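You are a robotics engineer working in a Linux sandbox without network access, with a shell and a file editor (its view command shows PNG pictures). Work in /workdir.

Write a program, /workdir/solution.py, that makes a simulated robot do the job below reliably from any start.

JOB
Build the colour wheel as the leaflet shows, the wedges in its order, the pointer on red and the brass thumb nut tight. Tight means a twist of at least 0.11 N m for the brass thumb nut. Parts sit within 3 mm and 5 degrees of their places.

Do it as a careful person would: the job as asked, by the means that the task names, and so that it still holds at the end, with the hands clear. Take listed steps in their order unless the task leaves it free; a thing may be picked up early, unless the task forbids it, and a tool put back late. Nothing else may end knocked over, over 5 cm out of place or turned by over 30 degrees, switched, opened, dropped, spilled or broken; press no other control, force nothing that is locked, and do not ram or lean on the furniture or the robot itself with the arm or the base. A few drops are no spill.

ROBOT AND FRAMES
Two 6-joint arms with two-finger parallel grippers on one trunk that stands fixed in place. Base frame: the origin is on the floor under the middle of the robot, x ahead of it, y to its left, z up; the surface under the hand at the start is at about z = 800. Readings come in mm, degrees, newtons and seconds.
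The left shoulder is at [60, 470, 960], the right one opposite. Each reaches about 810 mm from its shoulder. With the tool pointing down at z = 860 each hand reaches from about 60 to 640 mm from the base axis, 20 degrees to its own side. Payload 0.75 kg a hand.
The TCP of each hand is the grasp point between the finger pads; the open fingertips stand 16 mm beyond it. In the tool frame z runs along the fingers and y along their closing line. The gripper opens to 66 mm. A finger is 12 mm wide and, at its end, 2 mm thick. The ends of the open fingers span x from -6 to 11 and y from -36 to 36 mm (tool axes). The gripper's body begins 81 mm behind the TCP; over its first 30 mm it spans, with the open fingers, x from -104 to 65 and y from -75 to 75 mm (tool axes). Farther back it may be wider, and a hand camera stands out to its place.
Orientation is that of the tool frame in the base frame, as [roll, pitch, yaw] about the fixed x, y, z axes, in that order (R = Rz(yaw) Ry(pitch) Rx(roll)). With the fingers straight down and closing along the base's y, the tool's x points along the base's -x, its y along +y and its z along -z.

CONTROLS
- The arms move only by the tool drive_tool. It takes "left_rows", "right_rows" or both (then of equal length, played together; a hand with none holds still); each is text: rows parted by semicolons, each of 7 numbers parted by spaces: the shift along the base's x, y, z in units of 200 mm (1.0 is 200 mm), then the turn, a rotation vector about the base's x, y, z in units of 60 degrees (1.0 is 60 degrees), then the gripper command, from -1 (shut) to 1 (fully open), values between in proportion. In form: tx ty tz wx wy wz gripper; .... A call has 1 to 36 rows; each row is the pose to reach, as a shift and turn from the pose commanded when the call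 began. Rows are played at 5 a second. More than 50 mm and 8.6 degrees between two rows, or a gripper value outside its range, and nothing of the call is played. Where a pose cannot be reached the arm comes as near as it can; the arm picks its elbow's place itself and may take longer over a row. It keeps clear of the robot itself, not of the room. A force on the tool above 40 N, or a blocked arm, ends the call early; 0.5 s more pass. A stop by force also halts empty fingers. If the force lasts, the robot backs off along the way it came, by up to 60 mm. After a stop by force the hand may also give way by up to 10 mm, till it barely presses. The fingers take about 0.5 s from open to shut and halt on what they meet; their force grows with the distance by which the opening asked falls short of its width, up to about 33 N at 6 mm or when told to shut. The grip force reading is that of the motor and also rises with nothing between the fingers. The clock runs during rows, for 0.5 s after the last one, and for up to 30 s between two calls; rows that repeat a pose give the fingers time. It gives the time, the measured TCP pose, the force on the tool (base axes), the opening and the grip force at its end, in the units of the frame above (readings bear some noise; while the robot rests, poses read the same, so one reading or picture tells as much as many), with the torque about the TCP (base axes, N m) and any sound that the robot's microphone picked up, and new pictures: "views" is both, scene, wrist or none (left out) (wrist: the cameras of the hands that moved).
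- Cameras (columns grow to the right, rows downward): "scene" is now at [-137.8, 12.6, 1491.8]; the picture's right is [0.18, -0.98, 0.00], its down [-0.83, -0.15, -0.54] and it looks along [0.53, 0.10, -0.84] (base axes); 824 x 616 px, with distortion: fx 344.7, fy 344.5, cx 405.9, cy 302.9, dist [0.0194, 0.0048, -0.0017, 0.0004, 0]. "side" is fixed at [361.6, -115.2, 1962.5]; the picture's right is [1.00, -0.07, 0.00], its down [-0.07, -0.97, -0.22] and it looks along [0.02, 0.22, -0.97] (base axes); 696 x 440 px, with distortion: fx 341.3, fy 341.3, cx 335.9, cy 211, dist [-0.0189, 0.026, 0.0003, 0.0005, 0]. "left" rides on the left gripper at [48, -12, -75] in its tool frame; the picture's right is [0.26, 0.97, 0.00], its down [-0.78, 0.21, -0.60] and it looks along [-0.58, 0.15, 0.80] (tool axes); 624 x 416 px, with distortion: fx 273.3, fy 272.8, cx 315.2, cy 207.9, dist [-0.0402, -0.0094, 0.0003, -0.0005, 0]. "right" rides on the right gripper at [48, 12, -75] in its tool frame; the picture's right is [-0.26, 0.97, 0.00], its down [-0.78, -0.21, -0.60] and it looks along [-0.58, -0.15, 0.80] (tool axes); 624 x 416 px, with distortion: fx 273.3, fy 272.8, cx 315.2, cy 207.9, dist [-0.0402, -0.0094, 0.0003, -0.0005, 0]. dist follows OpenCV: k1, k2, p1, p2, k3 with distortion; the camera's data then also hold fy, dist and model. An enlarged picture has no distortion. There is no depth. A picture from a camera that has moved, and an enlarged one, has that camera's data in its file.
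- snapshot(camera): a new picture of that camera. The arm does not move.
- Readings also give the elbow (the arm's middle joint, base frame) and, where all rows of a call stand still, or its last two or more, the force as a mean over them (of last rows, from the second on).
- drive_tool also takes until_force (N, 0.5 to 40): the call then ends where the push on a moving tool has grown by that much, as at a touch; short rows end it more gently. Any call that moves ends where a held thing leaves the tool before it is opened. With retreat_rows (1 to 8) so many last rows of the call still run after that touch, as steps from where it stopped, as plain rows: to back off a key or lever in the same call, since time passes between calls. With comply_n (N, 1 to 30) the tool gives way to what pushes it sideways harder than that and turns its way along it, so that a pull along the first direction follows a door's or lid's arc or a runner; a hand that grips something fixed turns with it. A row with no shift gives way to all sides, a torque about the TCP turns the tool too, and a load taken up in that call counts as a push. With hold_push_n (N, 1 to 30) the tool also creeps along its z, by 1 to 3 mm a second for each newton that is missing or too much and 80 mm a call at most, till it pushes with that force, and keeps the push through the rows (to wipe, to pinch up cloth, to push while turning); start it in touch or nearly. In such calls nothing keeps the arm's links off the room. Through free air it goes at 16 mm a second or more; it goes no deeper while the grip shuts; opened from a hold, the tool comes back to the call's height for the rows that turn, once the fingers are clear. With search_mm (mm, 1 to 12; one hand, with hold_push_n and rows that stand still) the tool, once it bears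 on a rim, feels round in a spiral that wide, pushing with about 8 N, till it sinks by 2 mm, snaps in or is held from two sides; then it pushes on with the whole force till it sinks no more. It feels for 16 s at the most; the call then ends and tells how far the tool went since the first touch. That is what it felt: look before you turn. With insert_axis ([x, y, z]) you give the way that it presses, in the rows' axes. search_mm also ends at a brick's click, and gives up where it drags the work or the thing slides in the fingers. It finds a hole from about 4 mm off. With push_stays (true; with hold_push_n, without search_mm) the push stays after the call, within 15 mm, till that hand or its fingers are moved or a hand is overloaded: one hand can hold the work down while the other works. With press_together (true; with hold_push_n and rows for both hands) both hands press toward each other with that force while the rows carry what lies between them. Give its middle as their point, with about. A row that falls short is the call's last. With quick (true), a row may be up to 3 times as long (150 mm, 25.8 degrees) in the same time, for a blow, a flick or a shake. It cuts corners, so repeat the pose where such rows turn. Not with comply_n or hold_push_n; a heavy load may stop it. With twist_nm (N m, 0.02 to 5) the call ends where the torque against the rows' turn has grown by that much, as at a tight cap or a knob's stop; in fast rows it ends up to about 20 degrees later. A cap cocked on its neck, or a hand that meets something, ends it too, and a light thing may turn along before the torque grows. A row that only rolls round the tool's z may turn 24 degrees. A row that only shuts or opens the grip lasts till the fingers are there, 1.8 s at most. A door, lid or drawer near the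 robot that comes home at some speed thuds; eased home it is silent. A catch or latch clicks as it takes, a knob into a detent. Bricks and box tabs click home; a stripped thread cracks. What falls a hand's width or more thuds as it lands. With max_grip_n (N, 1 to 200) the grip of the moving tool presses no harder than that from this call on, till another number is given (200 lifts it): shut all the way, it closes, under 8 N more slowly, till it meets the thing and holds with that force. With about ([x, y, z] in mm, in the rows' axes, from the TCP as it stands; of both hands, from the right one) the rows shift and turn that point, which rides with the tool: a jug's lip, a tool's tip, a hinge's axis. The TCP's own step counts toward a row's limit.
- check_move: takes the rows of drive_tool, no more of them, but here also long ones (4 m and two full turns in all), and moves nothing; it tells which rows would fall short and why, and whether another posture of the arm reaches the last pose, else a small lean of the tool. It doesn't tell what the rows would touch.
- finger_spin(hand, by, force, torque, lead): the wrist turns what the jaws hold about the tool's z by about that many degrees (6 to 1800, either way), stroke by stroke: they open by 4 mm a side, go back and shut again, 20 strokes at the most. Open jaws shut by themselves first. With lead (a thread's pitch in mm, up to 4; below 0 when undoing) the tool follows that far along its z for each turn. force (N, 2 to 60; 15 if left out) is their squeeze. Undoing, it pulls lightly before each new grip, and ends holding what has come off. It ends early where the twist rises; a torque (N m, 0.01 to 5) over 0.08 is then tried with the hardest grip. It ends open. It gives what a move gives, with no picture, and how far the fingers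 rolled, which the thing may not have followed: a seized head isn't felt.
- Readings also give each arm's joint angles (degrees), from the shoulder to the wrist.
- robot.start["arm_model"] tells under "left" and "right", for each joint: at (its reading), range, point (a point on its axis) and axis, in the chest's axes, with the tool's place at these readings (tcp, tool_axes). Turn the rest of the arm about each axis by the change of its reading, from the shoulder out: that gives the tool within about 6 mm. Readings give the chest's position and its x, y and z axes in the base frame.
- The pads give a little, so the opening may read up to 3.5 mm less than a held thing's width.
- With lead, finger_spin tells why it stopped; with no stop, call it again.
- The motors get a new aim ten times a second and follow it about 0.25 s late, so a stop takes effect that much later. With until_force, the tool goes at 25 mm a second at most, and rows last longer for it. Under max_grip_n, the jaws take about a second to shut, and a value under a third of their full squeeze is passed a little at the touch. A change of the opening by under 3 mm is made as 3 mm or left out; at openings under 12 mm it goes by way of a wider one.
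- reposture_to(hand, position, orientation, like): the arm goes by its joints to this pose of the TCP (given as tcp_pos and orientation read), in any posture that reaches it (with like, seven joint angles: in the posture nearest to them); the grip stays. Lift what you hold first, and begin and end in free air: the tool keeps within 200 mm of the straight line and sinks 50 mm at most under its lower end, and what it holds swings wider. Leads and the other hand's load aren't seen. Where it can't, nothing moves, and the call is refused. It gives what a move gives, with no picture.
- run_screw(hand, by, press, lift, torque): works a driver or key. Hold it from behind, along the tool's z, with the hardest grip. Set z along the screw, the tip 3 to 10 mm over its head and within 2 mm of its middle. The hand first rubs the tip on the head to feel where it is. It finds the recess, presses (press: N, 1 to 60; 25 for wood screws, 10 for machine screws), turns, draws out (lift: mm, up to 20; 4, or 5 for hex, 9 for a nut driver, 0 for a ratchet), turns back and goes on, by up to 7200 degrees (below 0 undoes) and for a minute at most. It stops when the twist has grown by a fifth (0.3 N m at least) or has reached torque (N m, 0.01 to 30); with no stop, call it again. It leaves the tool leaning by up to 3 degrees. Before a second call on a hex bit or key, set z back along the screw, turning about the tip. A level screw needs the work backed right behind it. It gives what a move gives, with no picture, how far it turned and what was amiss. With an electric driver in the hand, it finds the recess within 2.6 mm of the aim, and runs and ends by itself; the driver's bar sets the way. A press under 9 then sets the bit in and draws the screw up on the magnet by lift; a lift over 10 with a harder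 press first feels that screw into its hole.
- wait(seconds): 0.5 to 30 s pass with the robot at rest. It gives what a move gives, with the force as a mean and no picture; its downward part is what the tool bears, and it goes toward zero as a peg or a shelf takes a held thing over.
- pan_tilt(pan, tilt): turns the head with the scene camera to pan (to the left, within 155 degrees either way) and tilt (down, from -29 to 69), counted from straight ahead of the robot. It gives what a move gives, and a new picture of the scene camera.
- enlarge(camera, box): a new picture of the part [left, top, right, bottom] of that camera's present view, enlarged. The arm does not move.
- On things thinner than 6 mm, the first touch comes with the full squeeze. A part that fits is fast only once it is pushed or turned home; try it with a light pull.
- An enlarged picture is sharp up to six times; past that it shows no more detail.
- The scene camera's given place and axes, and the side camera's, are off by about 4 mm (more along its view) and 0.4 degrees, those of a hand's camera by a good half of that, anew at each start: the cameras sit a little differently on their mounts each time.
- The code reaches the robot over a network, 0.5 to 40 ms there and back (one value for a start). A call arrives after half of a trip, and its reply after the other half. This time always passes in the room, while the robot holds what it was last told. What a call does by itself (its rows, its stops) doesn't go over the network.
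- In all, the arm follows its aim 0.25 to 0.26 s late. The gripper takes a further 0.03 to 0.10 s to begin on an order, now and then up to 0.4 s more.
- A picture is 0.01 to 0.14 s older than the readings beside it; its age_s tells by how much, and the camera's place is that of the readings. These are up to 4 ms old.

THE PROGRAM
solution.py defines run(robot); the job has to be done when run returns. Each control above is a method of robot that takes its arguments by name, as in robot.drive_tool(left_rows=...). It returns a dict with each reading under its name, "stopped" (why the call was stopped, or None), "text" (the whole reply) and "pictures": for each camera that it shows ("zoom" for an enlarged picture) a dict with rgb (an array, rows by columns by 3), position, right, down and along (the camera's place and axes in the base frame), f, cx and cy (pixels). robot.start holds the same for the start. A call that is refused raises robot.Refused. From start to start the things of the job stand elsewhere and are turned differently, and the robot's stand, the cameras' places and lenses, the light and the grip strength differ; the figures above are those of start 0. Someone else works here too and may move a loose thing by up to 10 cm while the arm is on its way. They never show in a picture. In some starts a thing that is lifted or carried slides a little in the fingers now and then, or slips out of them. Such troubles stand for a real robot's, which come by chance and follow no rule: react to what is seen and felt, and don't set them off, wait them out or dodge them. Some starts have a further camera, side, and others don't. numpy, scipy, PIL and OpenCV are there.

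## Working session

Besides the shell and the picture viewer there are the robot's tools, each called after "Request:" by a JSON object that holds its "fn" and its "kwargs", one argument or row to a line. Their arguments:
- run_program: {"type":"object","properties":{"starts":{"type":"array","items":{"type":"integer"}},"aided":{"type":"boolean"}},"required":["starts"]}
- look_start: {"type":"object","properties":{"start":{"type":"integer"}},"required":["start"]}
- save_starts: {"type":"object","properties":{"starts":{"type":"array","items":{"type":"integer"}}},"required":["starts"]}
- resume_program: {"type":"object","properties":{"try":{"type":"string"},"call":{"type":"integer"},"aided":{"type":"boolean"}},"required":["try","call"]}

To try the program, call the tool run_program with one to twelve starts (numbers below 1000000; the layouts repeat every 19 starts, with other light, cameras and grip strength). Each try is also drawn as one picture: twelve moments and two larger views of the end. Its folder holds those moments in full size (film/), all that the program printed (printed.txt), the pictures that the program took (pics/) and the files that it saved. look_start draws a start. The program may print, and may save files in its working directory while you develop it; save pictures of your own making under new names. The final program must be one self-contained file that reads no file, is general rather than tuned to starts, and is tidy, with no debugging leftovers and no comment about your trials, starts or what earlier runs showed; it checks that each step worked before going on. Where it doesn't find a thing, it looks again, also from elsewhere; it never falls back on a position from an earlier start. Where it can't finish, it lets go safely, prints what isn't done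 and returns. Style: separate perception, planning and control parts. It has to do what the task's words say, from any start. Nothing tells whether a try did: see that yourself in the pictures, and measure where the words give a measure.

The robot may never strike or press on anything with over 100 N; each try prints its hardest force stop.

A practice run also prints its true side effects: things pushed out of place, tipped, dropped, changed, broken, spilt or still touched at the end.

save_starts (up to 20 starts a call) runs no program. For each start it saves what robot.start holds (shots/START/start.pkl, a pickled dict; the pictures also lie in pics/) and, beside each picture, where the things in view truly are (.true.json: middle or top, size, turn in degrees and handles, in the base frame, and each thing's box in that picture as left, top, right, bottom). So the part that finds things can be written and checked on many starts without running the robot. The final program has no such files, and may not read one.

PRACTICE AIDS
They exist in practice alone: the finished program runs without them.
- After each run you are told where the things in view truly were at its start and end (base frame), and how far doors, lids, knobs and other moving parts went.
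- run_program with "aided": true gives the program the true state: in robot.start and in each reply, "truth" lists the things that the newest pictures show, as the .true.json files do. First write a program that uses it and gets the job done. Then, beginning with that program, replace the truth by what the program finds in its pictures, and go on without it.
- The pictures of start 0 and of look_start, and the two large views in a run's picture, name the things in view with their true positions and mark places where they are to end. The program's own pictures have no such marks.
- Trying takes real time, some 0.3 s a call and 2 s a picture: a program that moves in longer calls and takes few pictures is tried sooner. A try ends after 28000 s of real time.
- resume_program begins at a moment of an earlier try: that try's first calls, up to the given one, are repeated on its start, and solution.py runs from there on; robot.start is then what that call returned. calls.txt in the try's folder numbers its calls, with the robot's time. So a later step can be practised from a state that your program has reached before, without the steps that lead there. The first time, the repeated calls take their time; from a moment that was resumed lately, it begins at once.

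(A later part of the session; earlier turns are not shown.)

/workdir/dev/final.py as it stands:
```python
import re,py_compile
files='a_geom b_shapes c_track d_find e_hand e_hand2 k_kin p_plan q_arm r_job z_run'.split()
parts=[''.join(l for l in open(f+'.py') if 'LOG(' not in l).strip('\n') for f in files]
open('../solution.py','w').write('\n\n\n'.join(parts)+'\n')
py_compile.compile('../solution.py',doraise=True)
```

```bash
cd /workdir/dev && python3 final.py && sed -n 1,700p ../solution.py
```

```text
"""Build the colour wheel: eight wedges, the hub, the pointer and the thumb nut.

Lengths are in mm and angles in degrees. A pose is a 4 x 4 matrix, in the robot's
base frame unless its name says otherwise.
"""
import copy
import itertools

import cv2
import numpy as np
from scipy.spatial import ConvexHull
from scipy.spatial.transform import Rotation


# =============================================================================
# Geometry
# =============================================================================

UP = np.array([0.0, 0.0, 1.0])


def unit(v):
    v = np.asarray(v, float)
    return v / np.maximum(np.linalg.norm(v, axis=-1, keepdims=True), 1e-12)


def wrap(angle):
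    return (angle + 180.0) % 360.0 - 180.0


def heading(angle):
    return np.array([np.cos(np.radians(angle)), np.sin(np.radians(angle)), 0.0])


def bearing(v):
    return np.degrees(np.arctan2(v[1], v[0]))


def make_pose(rotation=None, position=None):
    pose = np.eye(4)
    if rotation is not None:
        pose[:3, :3] = rotation
    if position is not None:
        pose[:3, 3] = position
    return pose


def shift(x, y=None, z=None):
    return make_pose(position=x if y is None else (x, y, z))


def turn(rotvec):
    return make_pose(cv2.Rodrigues(np.radians(np.asarray(rotvec, float)))[0])


def turn_z(angle):
    return turn(UP * angle)


def turn_about(point, rotvec):
    return shift(point) @ turn(rotvec) @ shift(-np.asarray(point))


def inverse(pose):
    rotation = pose[:3, :3].T
    return make_pose(rotation, -rotation @ pose[:3, 3])


def apply(pose, points):
    return np.asarray(points, float) @ pose[:3, :3].T + pose[:3, 3]


def rotvec_of(pose):
    return Rotation.from_matrix(pose[:3, :3]).as_rotvec(degrees=True)


def difference(goal, pose):
    """Shift and turn, about the base's axes, that take pose to goal."""
    return goal[:3, 3] - pose[:3, 3], rotvec_of(goal @ inverse(pose))


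def angle_between(a, b):
    return np.degrees(np.arccos(np.clip(unit(a) @ unit(b), -1.0, 1.0)))


def swing(a, b):
    """Rotation vector of the least turn that takes direction a to direction b."""
    return unit(np.cross(a, b)) * angle_between(a, b)


def tilt_of(pose):
    return angle_between(pose[:3, 2], UP)


def yaw_of(pose):
    return bearing(pose[:3, 0])


def levelled(pose):
    return turn_about(pose[:3, 3], swing(pose[:3, 2], UP)) @ pose


def blend(a, b, share):
    move, rotvec = difference(b, a)
    return make_pose(turn(share * rotvec)[:3, :3] @ a[:3, :3], a[:3, 3] + share * move)


def circle(radius, count=48, start=0.0):
    angles = np.radians(start + np.arange(count) * 360.0 / count)
    return radius * np.column_stack([np.cos(angles), np.sin(angles)])


def octagon(apothem):
    return circle(apothem / np.cos(np.pi / 8), 8, -22.5)


# =============================================================================
# Solids
# =============================================================================

SHARP, SMOOTH, HOLE, RIM, OUTLINE, CREASE = range(6)


class Hull:
    """A convex solid, kept as its corners and its face planes."""

    def __init__(self, corners):
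        self.corners = np.asarray(corners, float)
        planes = ConvexHull(self.corners).equations
        self.planes = planes[np.unique(planes.round(4), axis=0, return_index=True)[1]]

    def distance(self, points):
        """About how far outside the solid the points lie (below zero inside)."""
        return (points @ self.planes[:, :3].T + self.planes[:, 3]).max(axis=-1)

    def hides(self, eye, points, grow):
        """Which points the solid, grown by so much, covers from the eye."""
        start = self.planes[:, :3] @ eye + self.planes[:, 3] - grow
        slope = (points - eye) @ self.planes[:, :3].T
        cross = -start / np.where(np.abs(slope) < 1e-9, 1e-9, slope)
        enter = np.where(slope <= -1e-9, cross, 0.0).max(axis=1)
        leave = np.where(slope > -1e-9, cross, 1.0).min(axis=1)
        return np.maximum(enter, 0) < np.minimum(leave, 1)


def raised(outline, z):
    return np.column_stack([outline, np.full(len(outline), z)])


def prism_hull(outline, low, high):
    return Hull(np.vstack([raised(outline, low), raised(outline, high)]))


def edge_rows(a, b, first, second, kind, spacing):
    """Samples along an edge: point, tangent, the two faces' normals and the kind."""
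    length = np.linalg.norm(b - a)
    margin = 1.5 if length > 8 else 0.0
    count = max(1, round((length - 2 * margin) / spacing))
    steps = margin + (np.arange(count) + 0.5) * (length - 2 * margin) / count
    return [np.r_[a + step * unit(b - a), unit(b - a), first, second, kind] for step in steps]


def prism_rows(outline, low, high, spacing, hole=0.0):
    """Edge samples of an anticlockwise outline drawn out along z."""
    starts = raised(outline, 0.0)
    ends = np.roll(starts, -1, axis=0)
    normals = np.cross(unit(ends - starts), UP)
    rows = []
    for z, lid in ((low, -UP), (high, UP)):
        for a, b, normal in zip(starts, ends, normals):
            rows += edge_rows(a + z * UP, b + z * UP, lid, normal, SHARP, spacing)
        if hole:
            rows += [np.r_[hole * d + z * UP, np.cross(UP, d), lid, -d, HOLE]
                     for d in raised(circle(1.0, 16), 0.0)]
    for corner, before, after in zip(starts, np.roll(normals, 1, axis=0), normals):
        if np.cross(before, after)[2] > 0:
            rows += edge_rows(corner + low * UP, corner + high * UP, before, after,
                              SHARP if before @ after < 0.8 else SMOOTH, spacing)
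    return rows


def lathe_rows(profile, kinds):
    """Edge samples of a profile (radius, z) turned about z, with a kind for each inner corner."""
    rows = []
    for before, corner, after, kind in zip(profile, profile[1:], profile[2:], kinds):
        count = 16 if kind == HOLE else 36
        line = np.array([(radius, 0, z) for radius, z in (before, corner, after)], float)
        first, second = np.cross(unit(np.diff(line, axis=0)), [0, 1, 0])
        if kind == HOLE and not first[2]:
            first, second = second, first
        for spin in (turn_z(angle) for angle in np.arange(count) * 360.0 / count):
            rows.append(np.r_[apply(spin, [line[1], [0, 1, 0], first, second]).ravel(), kind])
            if corner[0] == after[0] and kind != HOLE:
                sides = [apply(spin, heading(side * 180 / count)) for side in (-1, 1)]
                rows += edge_rows(*apply(spin, line[1:]), *sides, SMOOTH, 2.0)
    return rows


class Edges:
    """The edge samples that an eye can see, in the solid's frame."""

    def __init__(self, points, tangents, outward, kinds):
        self.points, self.tangents, self.outward, self.kinds = points, tangents, outward, kinds

    def only(self, keep):
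        return Edges(self.points[keep], self.tangents[keep], self.outward[keep], self.kinds[keep])

    def moved(self, pose):
        return Edges(apply(pose, self.points), self.tangents @ pose[:3, :3].T,
                     self.outward @ pose[:3, :3].T, self.kinds)


class Solid:
    """A rigid thing: samples of its edges, and the convex pieces that it is made of."""

    def __init__(self, rows, hulls, bevel=0.0):
        rows = np.array(rows)
        self.points, self.tangents, self.first, self.second = np.split(rows[:, :12], 4, axis=1)
        self.kinds = rows[:, 12].astype(int)
        self.hulls, self.bevel = hulls, bevel
        self.corners = np.vstack([hull.corners for hull in hulls])
        self.probes = np.vstack([self.points, self.corners])
        self.radius = np.linalg.norm(self.corners, axis=1).max()

    def edges(self, eye):
        sight = unit(eye - self.points)
        first, second = (np.sum(sight * normal, axis=1) for normal in (self.first, self.second))
        outline = (self.kinds <= SMOOTH) & ((first > 0) != (second > 0))
        crease = (self.kinds == SHARP) & (np.minimum(first, second) > 0.12)
        hole = (self.kinds == HOLE) & (first > 0.3)
        rim = (self.kinds == RIM) & ((second < 0) | (second > 0.3))
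        outward = self.first + self.second
        graze = unit(np.cross(self.tangents, sight))
        graze *= np.sign(np.sum(graze * outward, axis=1))[:, None]
        corner = outward / (1 + np.sum(self.first * self.second, axis=1))[:, None]
        rounding = np.where(outline[:, None], graze, unit(outward)) - corner
        points = self.points + self.bevel * rounding * (outline | crease)[:, None]
        kinds = np.where(outline, OUTLINE, np.where(crease, CREASE, self.kinds))
        edges = Edges(points, self.tangents, np.where(outline[:, None], graze, self.second), kinds)
        edges = edges.only(outline | crease | hole | rim)
        if len(self.hulls) > 1 or rim.any():
            edges = edges.only(~self.hides(eye, edges.points, -self.bevel - 0.3))
        return edges

    def hides(self, eye, points, grow):
        return np.any([hull.hides(eye, points, grow) for hull in self.hulls], axis=0)

    def distance(self, points):
        return np.min([hull.distance(points) for hull in self.hulls], axis=0)

    def lowest(self, pose):
        return apply(pose, self.corners)[:, 2].min()

    def highest(self, pose):
        return apply(pose, self.corners)[:, 2].max()


# =============================================================================
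# The kit, and what the leaflet shows
# =============================================================================

TABLE_Z = 800.0
WORK_AREA = np.array([[130.0, -720.0], [780.0, 720.0]])
BOARD_SIZE = np.array([224.0, 800.0, 9.0])
BOARD_Z = TABLE_Z + BOARD_SIZE[2]
PLATE = 15.0
WALL = 6.0
POST_SHOULDER, POST_TOP = 38.0, 53.0
TRAY_APOTHEM = 96.0
POCKET_IN, POCKET_OUT = 42.9, 91.35
WEDGE_LENGTH, WEDGE_NARROW, WEDGE_HEIGHT = 47.0, 15.5, 22.0
HUB_RADIUS, HUB_HEIGHT = 25.0, 28.0
POINTER_HEIGHT = 10.0
NUT_RADIUS, NUT_HEAD, NUT_COLLAR = 14.0, 10.0, 6.0
THREAD_LENGTH = 8.0
WEDGE_ORDER = ("red", "orange", "yellow", "green", "teal", "blue", "purple", "pink")


def tray_solid():
    """The wheel's base: origin on the post's axis at the pockets' floor, x toward red."""
    spoke = 1.35 / np.cos(np.pi / 8)
    pocket = [(x, side * (x * np.tan(np.pi / 8) - spoke)) for x, side in
              ((POCKET_IN, -1), (POCKET_OUT, -1), (POCKET_OUT, 1), (POCKET_IN, 1))]
    loops = [apply(turn_z(45 * i), raised(pocket, WALL)) for i in range(8)]
    loops += [raised(octagon(39.3), WALL), raised(octagon(TRAY_APOTHEM)[::-1], WALL)]
    rows = [row for loop in loops for a, b in zip(loop, np.roll(loop, -1, axis=0))
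            for row in edge_rows(a, b, UP, np.cross(UP, unit(b - a)), RIM, 4.0)]
    return Solid(rows, [prism_hull(octagon(TRAY_APOTHEM), -PLATE, WALL),
                        prism_hull(octagon(6.0), 0.0, POST_SHOULDER),
                        prism_hull(octagon(4.0), POST_SHOULDER, POST_TOP)])


def wedge_solid():
    """Origin in the middle, x toward the wide end."""
    x, half = WEDGE_LENGTH / 2, WEDGE_HEIGHT / 2
    wide = WEDGE_NARROW + WEDGE_LENGTH * np.tan(np.pi / 8)
    outline = [(-x, -WEDGE_NARROW), (x, -wide), (x, wide), (-x, WEDGE_NARROW)]
    return Solid(prism_rows(outline, -half, half, 3.0), [prism_hull(outline, -half, half)], 0.8)


def hub_solid():
    half = HUB_HEIGHT / 2
    return Solid(prism_rows(circle(HUB_RADIUS), -half, half, 3.0),
                 [prism_hull(circle(HUB_RADIUS, 24), -half, half)], 0.6)


def pointer_solid():
    """Origin in the middle of the hole, x toward the tip."""
    half = POINTER_HEIGHT / 2
    arc = np.array([15.0 * heading(angle)[:2] for angle in np.linspace(36.87, 143.13, 10)])
    tail, tip = [(-34, 9), (-34, -9)], [(66, -1.5), (66, 1.5)]
    pieces = [circle(15.0, 16), tail + [(0, -9), (0, 9)], tip + [(12, 9), (12, -9)]]
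    return Solid(prism_rows([*tip, *arc, *tail, *-arc], -half, half, 3.0, hole=6.5),
                 [prism_hull(piece, -half, half) for piece in pieces])


def nut_solid():
    """Origin in the middle of the knurled, chamfered head, the collar below it."""
    top, bottom = NUT_HEAD / 2, -NUT_HEAD / 2 - NUT_COLLAR
    head = [(NUT_RADIUS - 1, top), (NUT_RADIUS, top - 1), (NUT_RADIUS, 1 - top), (NUT_RADIUS - 1, -top)]
    profile = [(4.3, 0), (4.3, top), *head, (8.4, -top), (8.4, bottom), (4.3, bottom), (4.3, 0)]
    rows = lathe_rows(profile, [HOLE, SHARP, SMOOTH, SMOOTH, SHARP, SHARP, SHARP, HOLE])
    return Solid(rows, [Hull(np.vstack([raised(circle(radius, 16), z) for radius, z in head])),
                        prism_hull(circle(8.4, 16), bottom, -top)])


def board_solid():
    x, y, z = BOARD_SIZE / 2
    outline = [(-x, -y), (x, -y), (x, y), (-x, y)]
    return Solid(prism_rows(outline, -z, z, 8.0), [prism_hull(outline, -z, z)])


TRAY, WEDGE, HUB, POINTER, NUT, BOARD = (
    tray_solid(), wedge_solid(), hub_solid(), pointer_solid(), nut_solid(), board_solid())


class Part:
    """A piece of the kit: its shape and seat, where it was last seen, and how it was handled."""

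    def __init__(self, name, solid, seat):
        self.name, self.solid, self.seat = name, solid, seat
        self.round = solid in (HUB, NUT)
        self.pose = None
        self.on_tray = None
        self.takes, self.set_downs, self.jams = [], 0, 0

    def __str__(self):
        return f"{self.name} wedge" if self.solid is WEDGE else self.name


def kit():
    """The parts in the leaflet's order: red at the far side, then clockwise, then the stack."""
    ring = shift((POCKET_IN + POCKET_OUT) / 2, 0, WEDGE_HEIGHT / 2)
    nut_z = HUB_HEIGHT + POINTER_HEIGHT + NUT_COLLAR + NUT_HEAD / 2
    return [Part(name, WEDGE, turn_z(-45 * i) @ ring) for i, name in enumerate(WEDGE_ORDER)] + [
        Part("hub", HUB, shift(0, 0, HUB_HEIGHT / 2)),
        Part("pointer", POINTER, shift(0, 0, HUB_HEIGHT + POINTER_HEIGHT / 2)),
        Part("nut", NUT, shift(0, 0, nut_z))]


# =============================================================================
# The gripper
# =============================================================================

FULL_GAP = 66.0
TIP_Z = 16.1
PAD_X = 3.6
FINGER_TIP = np.array([(-1.3, 0, TIP_Z), (8.6, 0, TIP_Z), (8.6, 1.5, TIP_Z), (-1.3, 1.5, TIP_Z)])
FINGER_WAIST = np.array([(-9.2, 0, -20), (19.0, 0, -20), (15.8, 16.8, -20), (-6.0, 16.8, -20)])
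FINGER_ROOT = np.array([(-17, 3, -56), (24, 3, -56), (26, 34, -56), (-17, 34, -56)])
KNUCKLE = np.array([(x, y, z) for x in (-17, 27) for y in (6, 36) for z in (-42, -81)], float)


def finger_solid():
    """The finger on the +y side, in the tool's frame, with the gripper shut."""
    rows = (edge_rows(FINGER_TIP[0], FINGER_WAIST[0], UP, UP, SHARP, 2.0)
            + edge_rows(FINGER_TIP[0], FINGER_TIP[1], UP, UP, SHARP, 1.0)
            + edge_rows(FINGER_TIP[2], FINGER_WAIST[2], UP, UP, SHARP, 2.0))
    return Solid(rows, [Hull(np.vstack([FINGER_TIP, FINGER_WAIST])),
                        Hull(np.vstack([FINGER_WAIST, FINGER_ROOT])), Hull(KNUCKLE)])


FINGER = finger_solid()
BODY = Hull(list(itertools.product((-104, 65), (-75, 75), (-81, -140))))


def finger_poses(tool, gap):
< truncated lines 388-412 >
...HUES[name]
    off = np.abs(wrap(hue - (low + high) / 2)) - (high - low) / 2
    suits = ramp(off, 7.0, 0.0) * ramp(value, 0.04, 0.10)
    if name == "orange":
        excess = image[..., 0] - image[..., 1]
        return suits * np.maximum(ramp(excess, 42, 66), ramp(excess / (image[..., 0] + 8), .33, .45))
    if name == "nut":
        glare = ramp(value, 0.74, 0.86) * np.maximum(ramp(off, 22.0, 15.0), ramp(saturation, 0.15, 0.08))
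        return np.maximum(suits * ramp(saturation, 0.50, 0.72), 0.6 * glare)
    pale, full = {"yellow": (0.28, 0.50), "purple": (0.09, 0.20)}.get(name, (0.12, 0.26))
    return suits * ramp(saturation, pale, full)


class View:
    """A picture with its camera."""

    def __init__(self, picture):
        self.image = cv2.GaussianBlur(picture["rgb"].astype(np.float32), (0, 0), 0.7)
        self.height, self.width = self.image.shape[:2]
        red, green, blue = cv2.split(np.log(self.image + 25.0))
        self.tones = cv2.merge([(red + green + blue) / 3, 1.8 * (red - green), 1.3 * (blue - green)])
        axes = np.column_stack([picture["right"], picture["down"], picture["along"]])
        self.pose = make_pose(Rotation.from_matrix(axes).as_matrix(), picture["position"])
        self.focal = np.array([picture["f"], picture.get("fy", picture["f"])], float)
        self.centre = np.array([picture["cx"], picture["cy"]], float)
        self.dist = np.array(picture.get("dist", np.zeros(5)), float)
        self.covers = []
        self._likeness, self._steps = {}, {}

    @property
    def eye(self):
        return self.pose[:3, 3]

    def seen_from(self, frame):
        """The same picture, with all places counted in another frame."""
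        view, back = copy.copy(self), inverse(frame)
        view.pose = back @ self.pose
        view.covers = [(solid, back @ pose) for solid, pose in self.covers]
        return view

    def box(self, points):
        """A box in the picture, of the picture's own shape, that holds these points."""
        size = np.array([self.width, self.height])
        pixels = np.clip(self.project(points), 0, size)
        half = size * np.clip((np.ptp(pixels, axis=0) / size).max(), 1 / 6, 1.0) / 2
        middle = np.clip((pixels.min(axis=0) + pixels.max(axis=0)) / 2, half, size - half)
        return [int(round(v)) for v in (*(middle - half), *(middle + half))]

    def project(self, points):
        points = (np.atleast_2d(points) - self.eye) @ self.pose[:3, :3]
        xy = points[:, :2] / np.maximum(points[:, 2:], 1.0)
        if self.dist.any():
            k1, k2, p1, p2, k3 = self.dist
            x, y = xy.T
            r2 = np.minimum(x * x + y * y, 2.8)
            xy = (xy * (1 + r2 * (k1 + r2 * (k2 + r2 * k3)))[:, None]
                  + np.column_stack([2 * p1 * x * y + p2 * (r2 + 2 * x * x),
                                     2 * p2 * x * y + p1 * (r2 + 2 * y * y)]))
        return xy * self.focal + self.centre

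    def rays(self, pixels):
        matrix = np.diag([*self.focal, 1.0])
        matrix[:2, 2] = self.centre
        xy = cv2.undistortPoints(np.array(pixels, float).reshape(-1, 1, 2), matrix, self.dist)[:, 0]
        return unit(raised(xy, 1.0) @ self.pose[:3, :3].T)

    def on_level(self, pixels, z):
        """The points at height z that these pixels show."""
        rays = self.rays(pixels)
        return self.eye + rays * ((z - self.eye[2]) / np.minimum(rays[:, 2], -1e-3))[:, None]

    def scale(self, point):
        """Pixels to the millimetre at a point."""
        return self.focal[0] / max((point - self.eye) @ self.pose[:3, 2], 20.0)

    def inside(self, pixels, margin=3):
        return np.all((pixels >= margin) & (pixels < [self.width - margin, self.height - margin]),
                      axis=-1)

    def hidden(self, points, covers):
        hidden = np.zeros(len(points), bool)
        for solid, pose in self.covers + list(covers):
            local = inverse(pose)
            hidden |= solid.hides(apply(local, self.eye), apply(local, points),
                                  1.3 if solid is WEDGE else 0.9)
        return hidden

    def likeness(self, name):
        if name not in self._likeness:
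            self._likeness[name] = likeness(self.image, name).astype(np.float32)
        return self._likeness[name]

    def steps(self, slack):
        """For each of eight directions, how clearly an edge runs across it near each pixel."""
        if slack not in self._steps:
            tones = cv2.GaussianBlur(self.tones, (0, 0), 0.8)
            dx, dy = (cv2.Sobel(tones, cv2.CV_32F, *order) / 8 for order in ((1, 0), (0, 1)))
            xx, xy, yy = ((a * b).sum(axis=2) for a, b in ((dx, dx), (dx, dy), (dy, dy)))
            kernel = cv2.getStructuringElement(cv2.MORPH_ELLIPSE, (2 * slack + 1,) * 2)
            self._steps[slack] = []
            for c, s in circle(1.0, 16)[:8]:
                along = np.maximum(c * c * xx + 2 * c * s * xy + s * s * yy, 0)
                step = np.sqrt(along) - 1.5 * np.sqrt(np.maximum(xx + yy - along, 0))
                step = np.maximum(step, 0).astype(np.float32)
                step = cv2.dilate(step / (step + 0.04), kernel)
                self._steps[slack].append(cv2.GaussianBlur(step, (0, 0), 0.5 * slack + 0.3))
        return self._steps[slack]


def sample(image, pixels):
    pixels = pixels.astype(np.float32)
    return cv2.remap(image, pixels[..., 0], pixels[..., 1], cv2.INTER_LINEAR,
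                     borderMode=cv2.BORDER_REPLICATE)


class Model:
    """Solids that are fixed to each other, each with its colour's name and its pose."""

    def __init__(self, members, covers=()):
        self.members, self.covers = members, list(covers)

    def visible(self, view, pose):
        """For each member: its name, its visible edges, their pixels and outward normals."""
        placed = [(solid, pose @ local) for _, solid, local in self.members]
        for i, (name, solid, _) in enumerate(self.members):
            edges = solid.edges(apply(inverse(placed[i][1]), view.eye)).moved(placed[i][1])
            others = [other for j, other in enumerate(placed) if j != i]
            edges = edges.only(view.inside(view.project(edges.points))
                               & ~view.hidden(edges.points, self.covers + others))
            if len(edges.points):
                pixels = view.project(edges.points)
                run = unit(view.project(edges.points + 0.1 * edges.tangents) - pixels)
                normals = np.column_stack([run[:, 1], -run[:, 0]])
                out = view.project(edges.points + 0.1 * edges.outward) - pixels
                normals *= np.where(np.sum(out * normals, axis=1) < 0, -1, 1)[:, None]
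                yield name, edges, pixels, normals


def model_of(part, covers=()):
    return Model([(part.name, part.solid, np.eye(4))], covers)


def slide_search(view, model, poses, window, slack):
    """Shift each pose in the picture to where edges and colour agree; best first."""
    steps, results = view.steps(slack), []
    size = 2 * window + 1
    for pose in poses:
        total, count = np.zeros((size, size), np.float32), 0
        for name, edges, pixels, normals in model.visible(view, pose):
            bins = np.round(np.arctan2(normals[:, 1], normals[:, 0]) / (np.pi / 8)).astype(int) % 8
            stride = max(1, len(pixels) // 80)
            for i in range(0, len(pixels), stride):
                patch = window_of(steps[bins[i]], pixels[i], size)
                if name and edges.kinds[i] == OUTLINE:
                    colour, depth = view.likeness(name), (slack + 2.5) * normals[i]
                    inner = window_of(colour, pixels[i] - depth, size)
                    outer = window_of(colour, pixels[i] + depth, size)
                    patch = 0.6 * patch + 0.5 * inner - 0.3 * outer
                total += stride * patch
                count += stride
        if count >= 12:
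            row, column = np.unravel_index(total.argmax(), total.shape)
            middle = np.clip(view.project(pose[:3, 3])[0], 0, [view.width, view.height])
            before, after = view.rays([middle, middle + [column - window, row - window]])
            moved = pose.copy()
            moved[:3, 3] += (after - before) * np.linalg.norm(pose[:3, 3] - view.eye)
            results.append((total.max() / (count + 10), moved))
    return sorted(results, key=lambda result: -result[0])


def window_of(image, pixel, size):
    return cv2.getRectSubPix(image, (size, size), (round(pixel[0]), round(pixel[1])))


def nearest_edges(view, name, kinds, pixels, normals, reach):
    """Along each normal, the offset of the most likely edge, and its strength."""
    offsets = np.arange(-np.ceil(reach) - 2.5, np.ceil(reach) + 2.6, 0.5)
    line = pixels[:, None] + offsets[None, :, None] * normals[:, None]
    tones = sample(view.tones, line)
    change = tones[:, 7:-3] - tones[:, 3:-7]
    change[..., 0] *= np.where(kinds == OUTLINE, 0.7, 1.5)[:, None]
    strength = np.linalg.norm(change, axis=2)
    darkening = (kinds == RIM) | ((kinds == HOLE) & (name != "nut"))
    if darkening.any():
        bright = sample(view.image, line).sum(axis=2)
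        drop = (bright[:, 3:-7] - bright[:, 7:-3]) / (bright.max(axis=1, keepdims=True) + 60)
        strength[darkening] = 1.5 * np.maximum(drop[darkening], 0)
    merit = strength / (strength + 0.25)
    if name:
        colour = sample(view.likeness(name), line)
        inner, outer = colour[:, :-10], colour[:, 10:]
        merit *= np.where((kinds == OUTLINE)[:, None], (0.35 + 0.65 * inner) * (1 - 0.6 * outer),
                          np.where((kinds == CREASE)[:, None],
                                   0.35 + 0.65 * np.minimum(inner, outer), 1.0))
    offsets = offsets[5:-5]
    peak = np.zeros(strength.shape, bool)
    peak[:, 1:-1] = (strength[:, 1:-1] >= strength[:, :-2]) & (strength[:, 1:-1] > strength[:, 2:])
    merit *= peak * np.exp(-0.5 * (offsets / reach) ** 2)
    best, rows = np.clip(merit.argmax(axis=1), 1, len(offsets) - 2), np.arange(len(pixels))
    before, at, after = (strength[rows, best + step] for step in (-1, 0, 1))
    fine = 0.25 * (before - after) / np.minimum(before - 2 * at + after, -1e-6)
    return offsets[best] + np.clip(fine, -0.3, 0.3), at * peak[rows, best]


class Fit:
    """A fitted pose, with the share of its edges, and of its bore's, that the picture bears out."""

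    def __init__(self, pose, support=0.0, count=0, bore=0.0):
        self.pose, self.support, self.count, self.bore = pose, support, count, bore


def refine(view, model, pose, reach, prior, sigma):
    """Pull the model's edges onto the picture's, held by a prior pose of that spread."""
    fit = Fit(pose)
    for reach in [max(reach * share, 2.0) for share in (1, 0.8, 0.6, 0.45, 0.3, 0.2)] + [2.0]:
        found = [(edges.points, edges.kinds == HOLE, pixels, normals,
                  *nearest_edges(view, name, edges.kinds, pixels, normals, reach))
                 for name, edges, pixels, normals in model.visible(view, pose)]
        if not found:
            return Fit(pose)
        points, bore, pixels, normals, offsets, strength = map(np.concatenate, zip(*found))
        slope = np.column_stack([np.sum((view.project(points + 0.1 * axis) - pixels) * normals, 1)
                                 for axis in np.eye(3)]) / 0.1
        jacobian = np.hstack([slope, np.radians(np.cross(points - pose[:3, 3], slope))])
        trust = ramp(strength, 0.04, 0.16)
        pull, firmness = np.concatenate(difference(prior, pose)), 1.0 / np.square(sigma)
        step, tolerance = np.zeros(6), max(0.6, reach / 4)
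        for _ in range(5):
            misfit = (offsets - jacobian @ step) / tolerance
            weights = trust / (1 + misfit ** 2) ** 2 / (2 * tolerance) ** 2
            normal = jacobian.T @ (weights[:, None] * jacobian) + np.diag(firmness)
            step = np.linalg.solve(normal, jacobian.T @ (weights * offsets) + firmness * pull)
        pose = shift(step[:3]) @ turn_about(pose[:3, 3], step[3:]) @ pose
        agree = trust * ramp(np.abs(offsets - jacobian @ step), 1.6, 0.6)
        fit = Fit(pose, agree.mean(), int(agree.sum()), agree[bore].sum() / (bore.sum() + 2))
    return fit


def colour_share(view, part, pose):
    """How much of the part's outline has the part's colour just inside it, and not outside."""
    for name, edges, pixels, normals in model_of(part).visible(view, pose):
        outline = edges.kinds == OUTLINE
        if outline.any():
            depths = np.array([-2.0, -1.0, 1.5]) * max(view.scale(pose[:3, 3]), 2.0)
            line = pixels[outline, None] + depths[None, :, None] * normals[outline, None]
            deep, shallow, outer = sample(view.likeness(name), line).T
            return float(np.mean(np.maximum(deep, shallow) - 0.5 * outer))
    return 0.0


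# =============================================================================
# Perception: finding the tray and the parts
# =============================================================================

def attitudes(part, thorough):
    """Orientations in which a loose part may be lying."""
    if part.solid is NUT:
        rings = ((0, 1), (25, 6), (50, 10), (75, 14), (100, 14), (135, 8), (180, 1))
        return [turn(tilt * heading(a)) for tilt, count in rings
                for a in np.arange(count) * 360.0 / count]
    if part.solid is HUB:
        rings = ((0, 1), (20, 6), (45, 8), (90, 12)) if thorough else ((0, 1), (18, 6))
        return [turn(tilt * heading(a)) for tilt, count in rings
                for a in np.arange(count) * 360.0 / count]
    if part.solid is POINTER:
        tips = [turn([roll, 0, 0]) for roll in ((0, 28, -28, 90) if thorough else (0, 28, -28))]
        return [turn_z(yaw) @ tip for yaw in range(0, 360, 6) for tip in tips]
    tips = [np.eye(4)]
    if thorough:
        tips += [turn(25 * heading(a)) for a in range(0, 360, 90)]
        tips += [turn([0, 90, 0]), turn([0, -90, 0]), turn([90, 0, 0]) @ turn_z(-22.5)]
    return [turn_z(yaw) @ tip for yaw in range(0, 360, 10) for tip in tips]


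def blobs(view, part, count):
    """Pixels around which there is a patch of the part's colour, of about its size."""
    size = {NUT: 9.0, POINTER: 9.0, HUB: 15.0, WEDGE: 16.0}[part.solid]
    middle = view.on_level([view.width / 2, view.height / 2], BOARD_Z)[0]
    size = min(size * view.scale(middle), 40.0)
    colour = cv2.resize(view.likeness(part.name), None, fx=0.25, fy=0.25,
                        interpolation=cv2.INTER_AREA)
    score = (cv2.GaussianBlur(colour, (0, 0), size / 4)
             - 1.2 * cv2.GaussianBlur(colour, (0, 0), 2.5 * size / 4))
    peaks = (score == cv2.dilate(score, np.ones((2 * int(size / 4) + 3,) * 2))) & (score > 0.04)
    pixels = np.argwhere(peaks)[np.argsort(-score[peaks]), ::-1] * 4 + 1.5
    if not len(pixels):
        return []
    places = view.on_level(pixels, BOARD_Z + 10)
    within = (np.all((places[:, :2] > WORK_AREA[0]) & (places[:, :2] < WORK_AREA[1]), axis=1)
```

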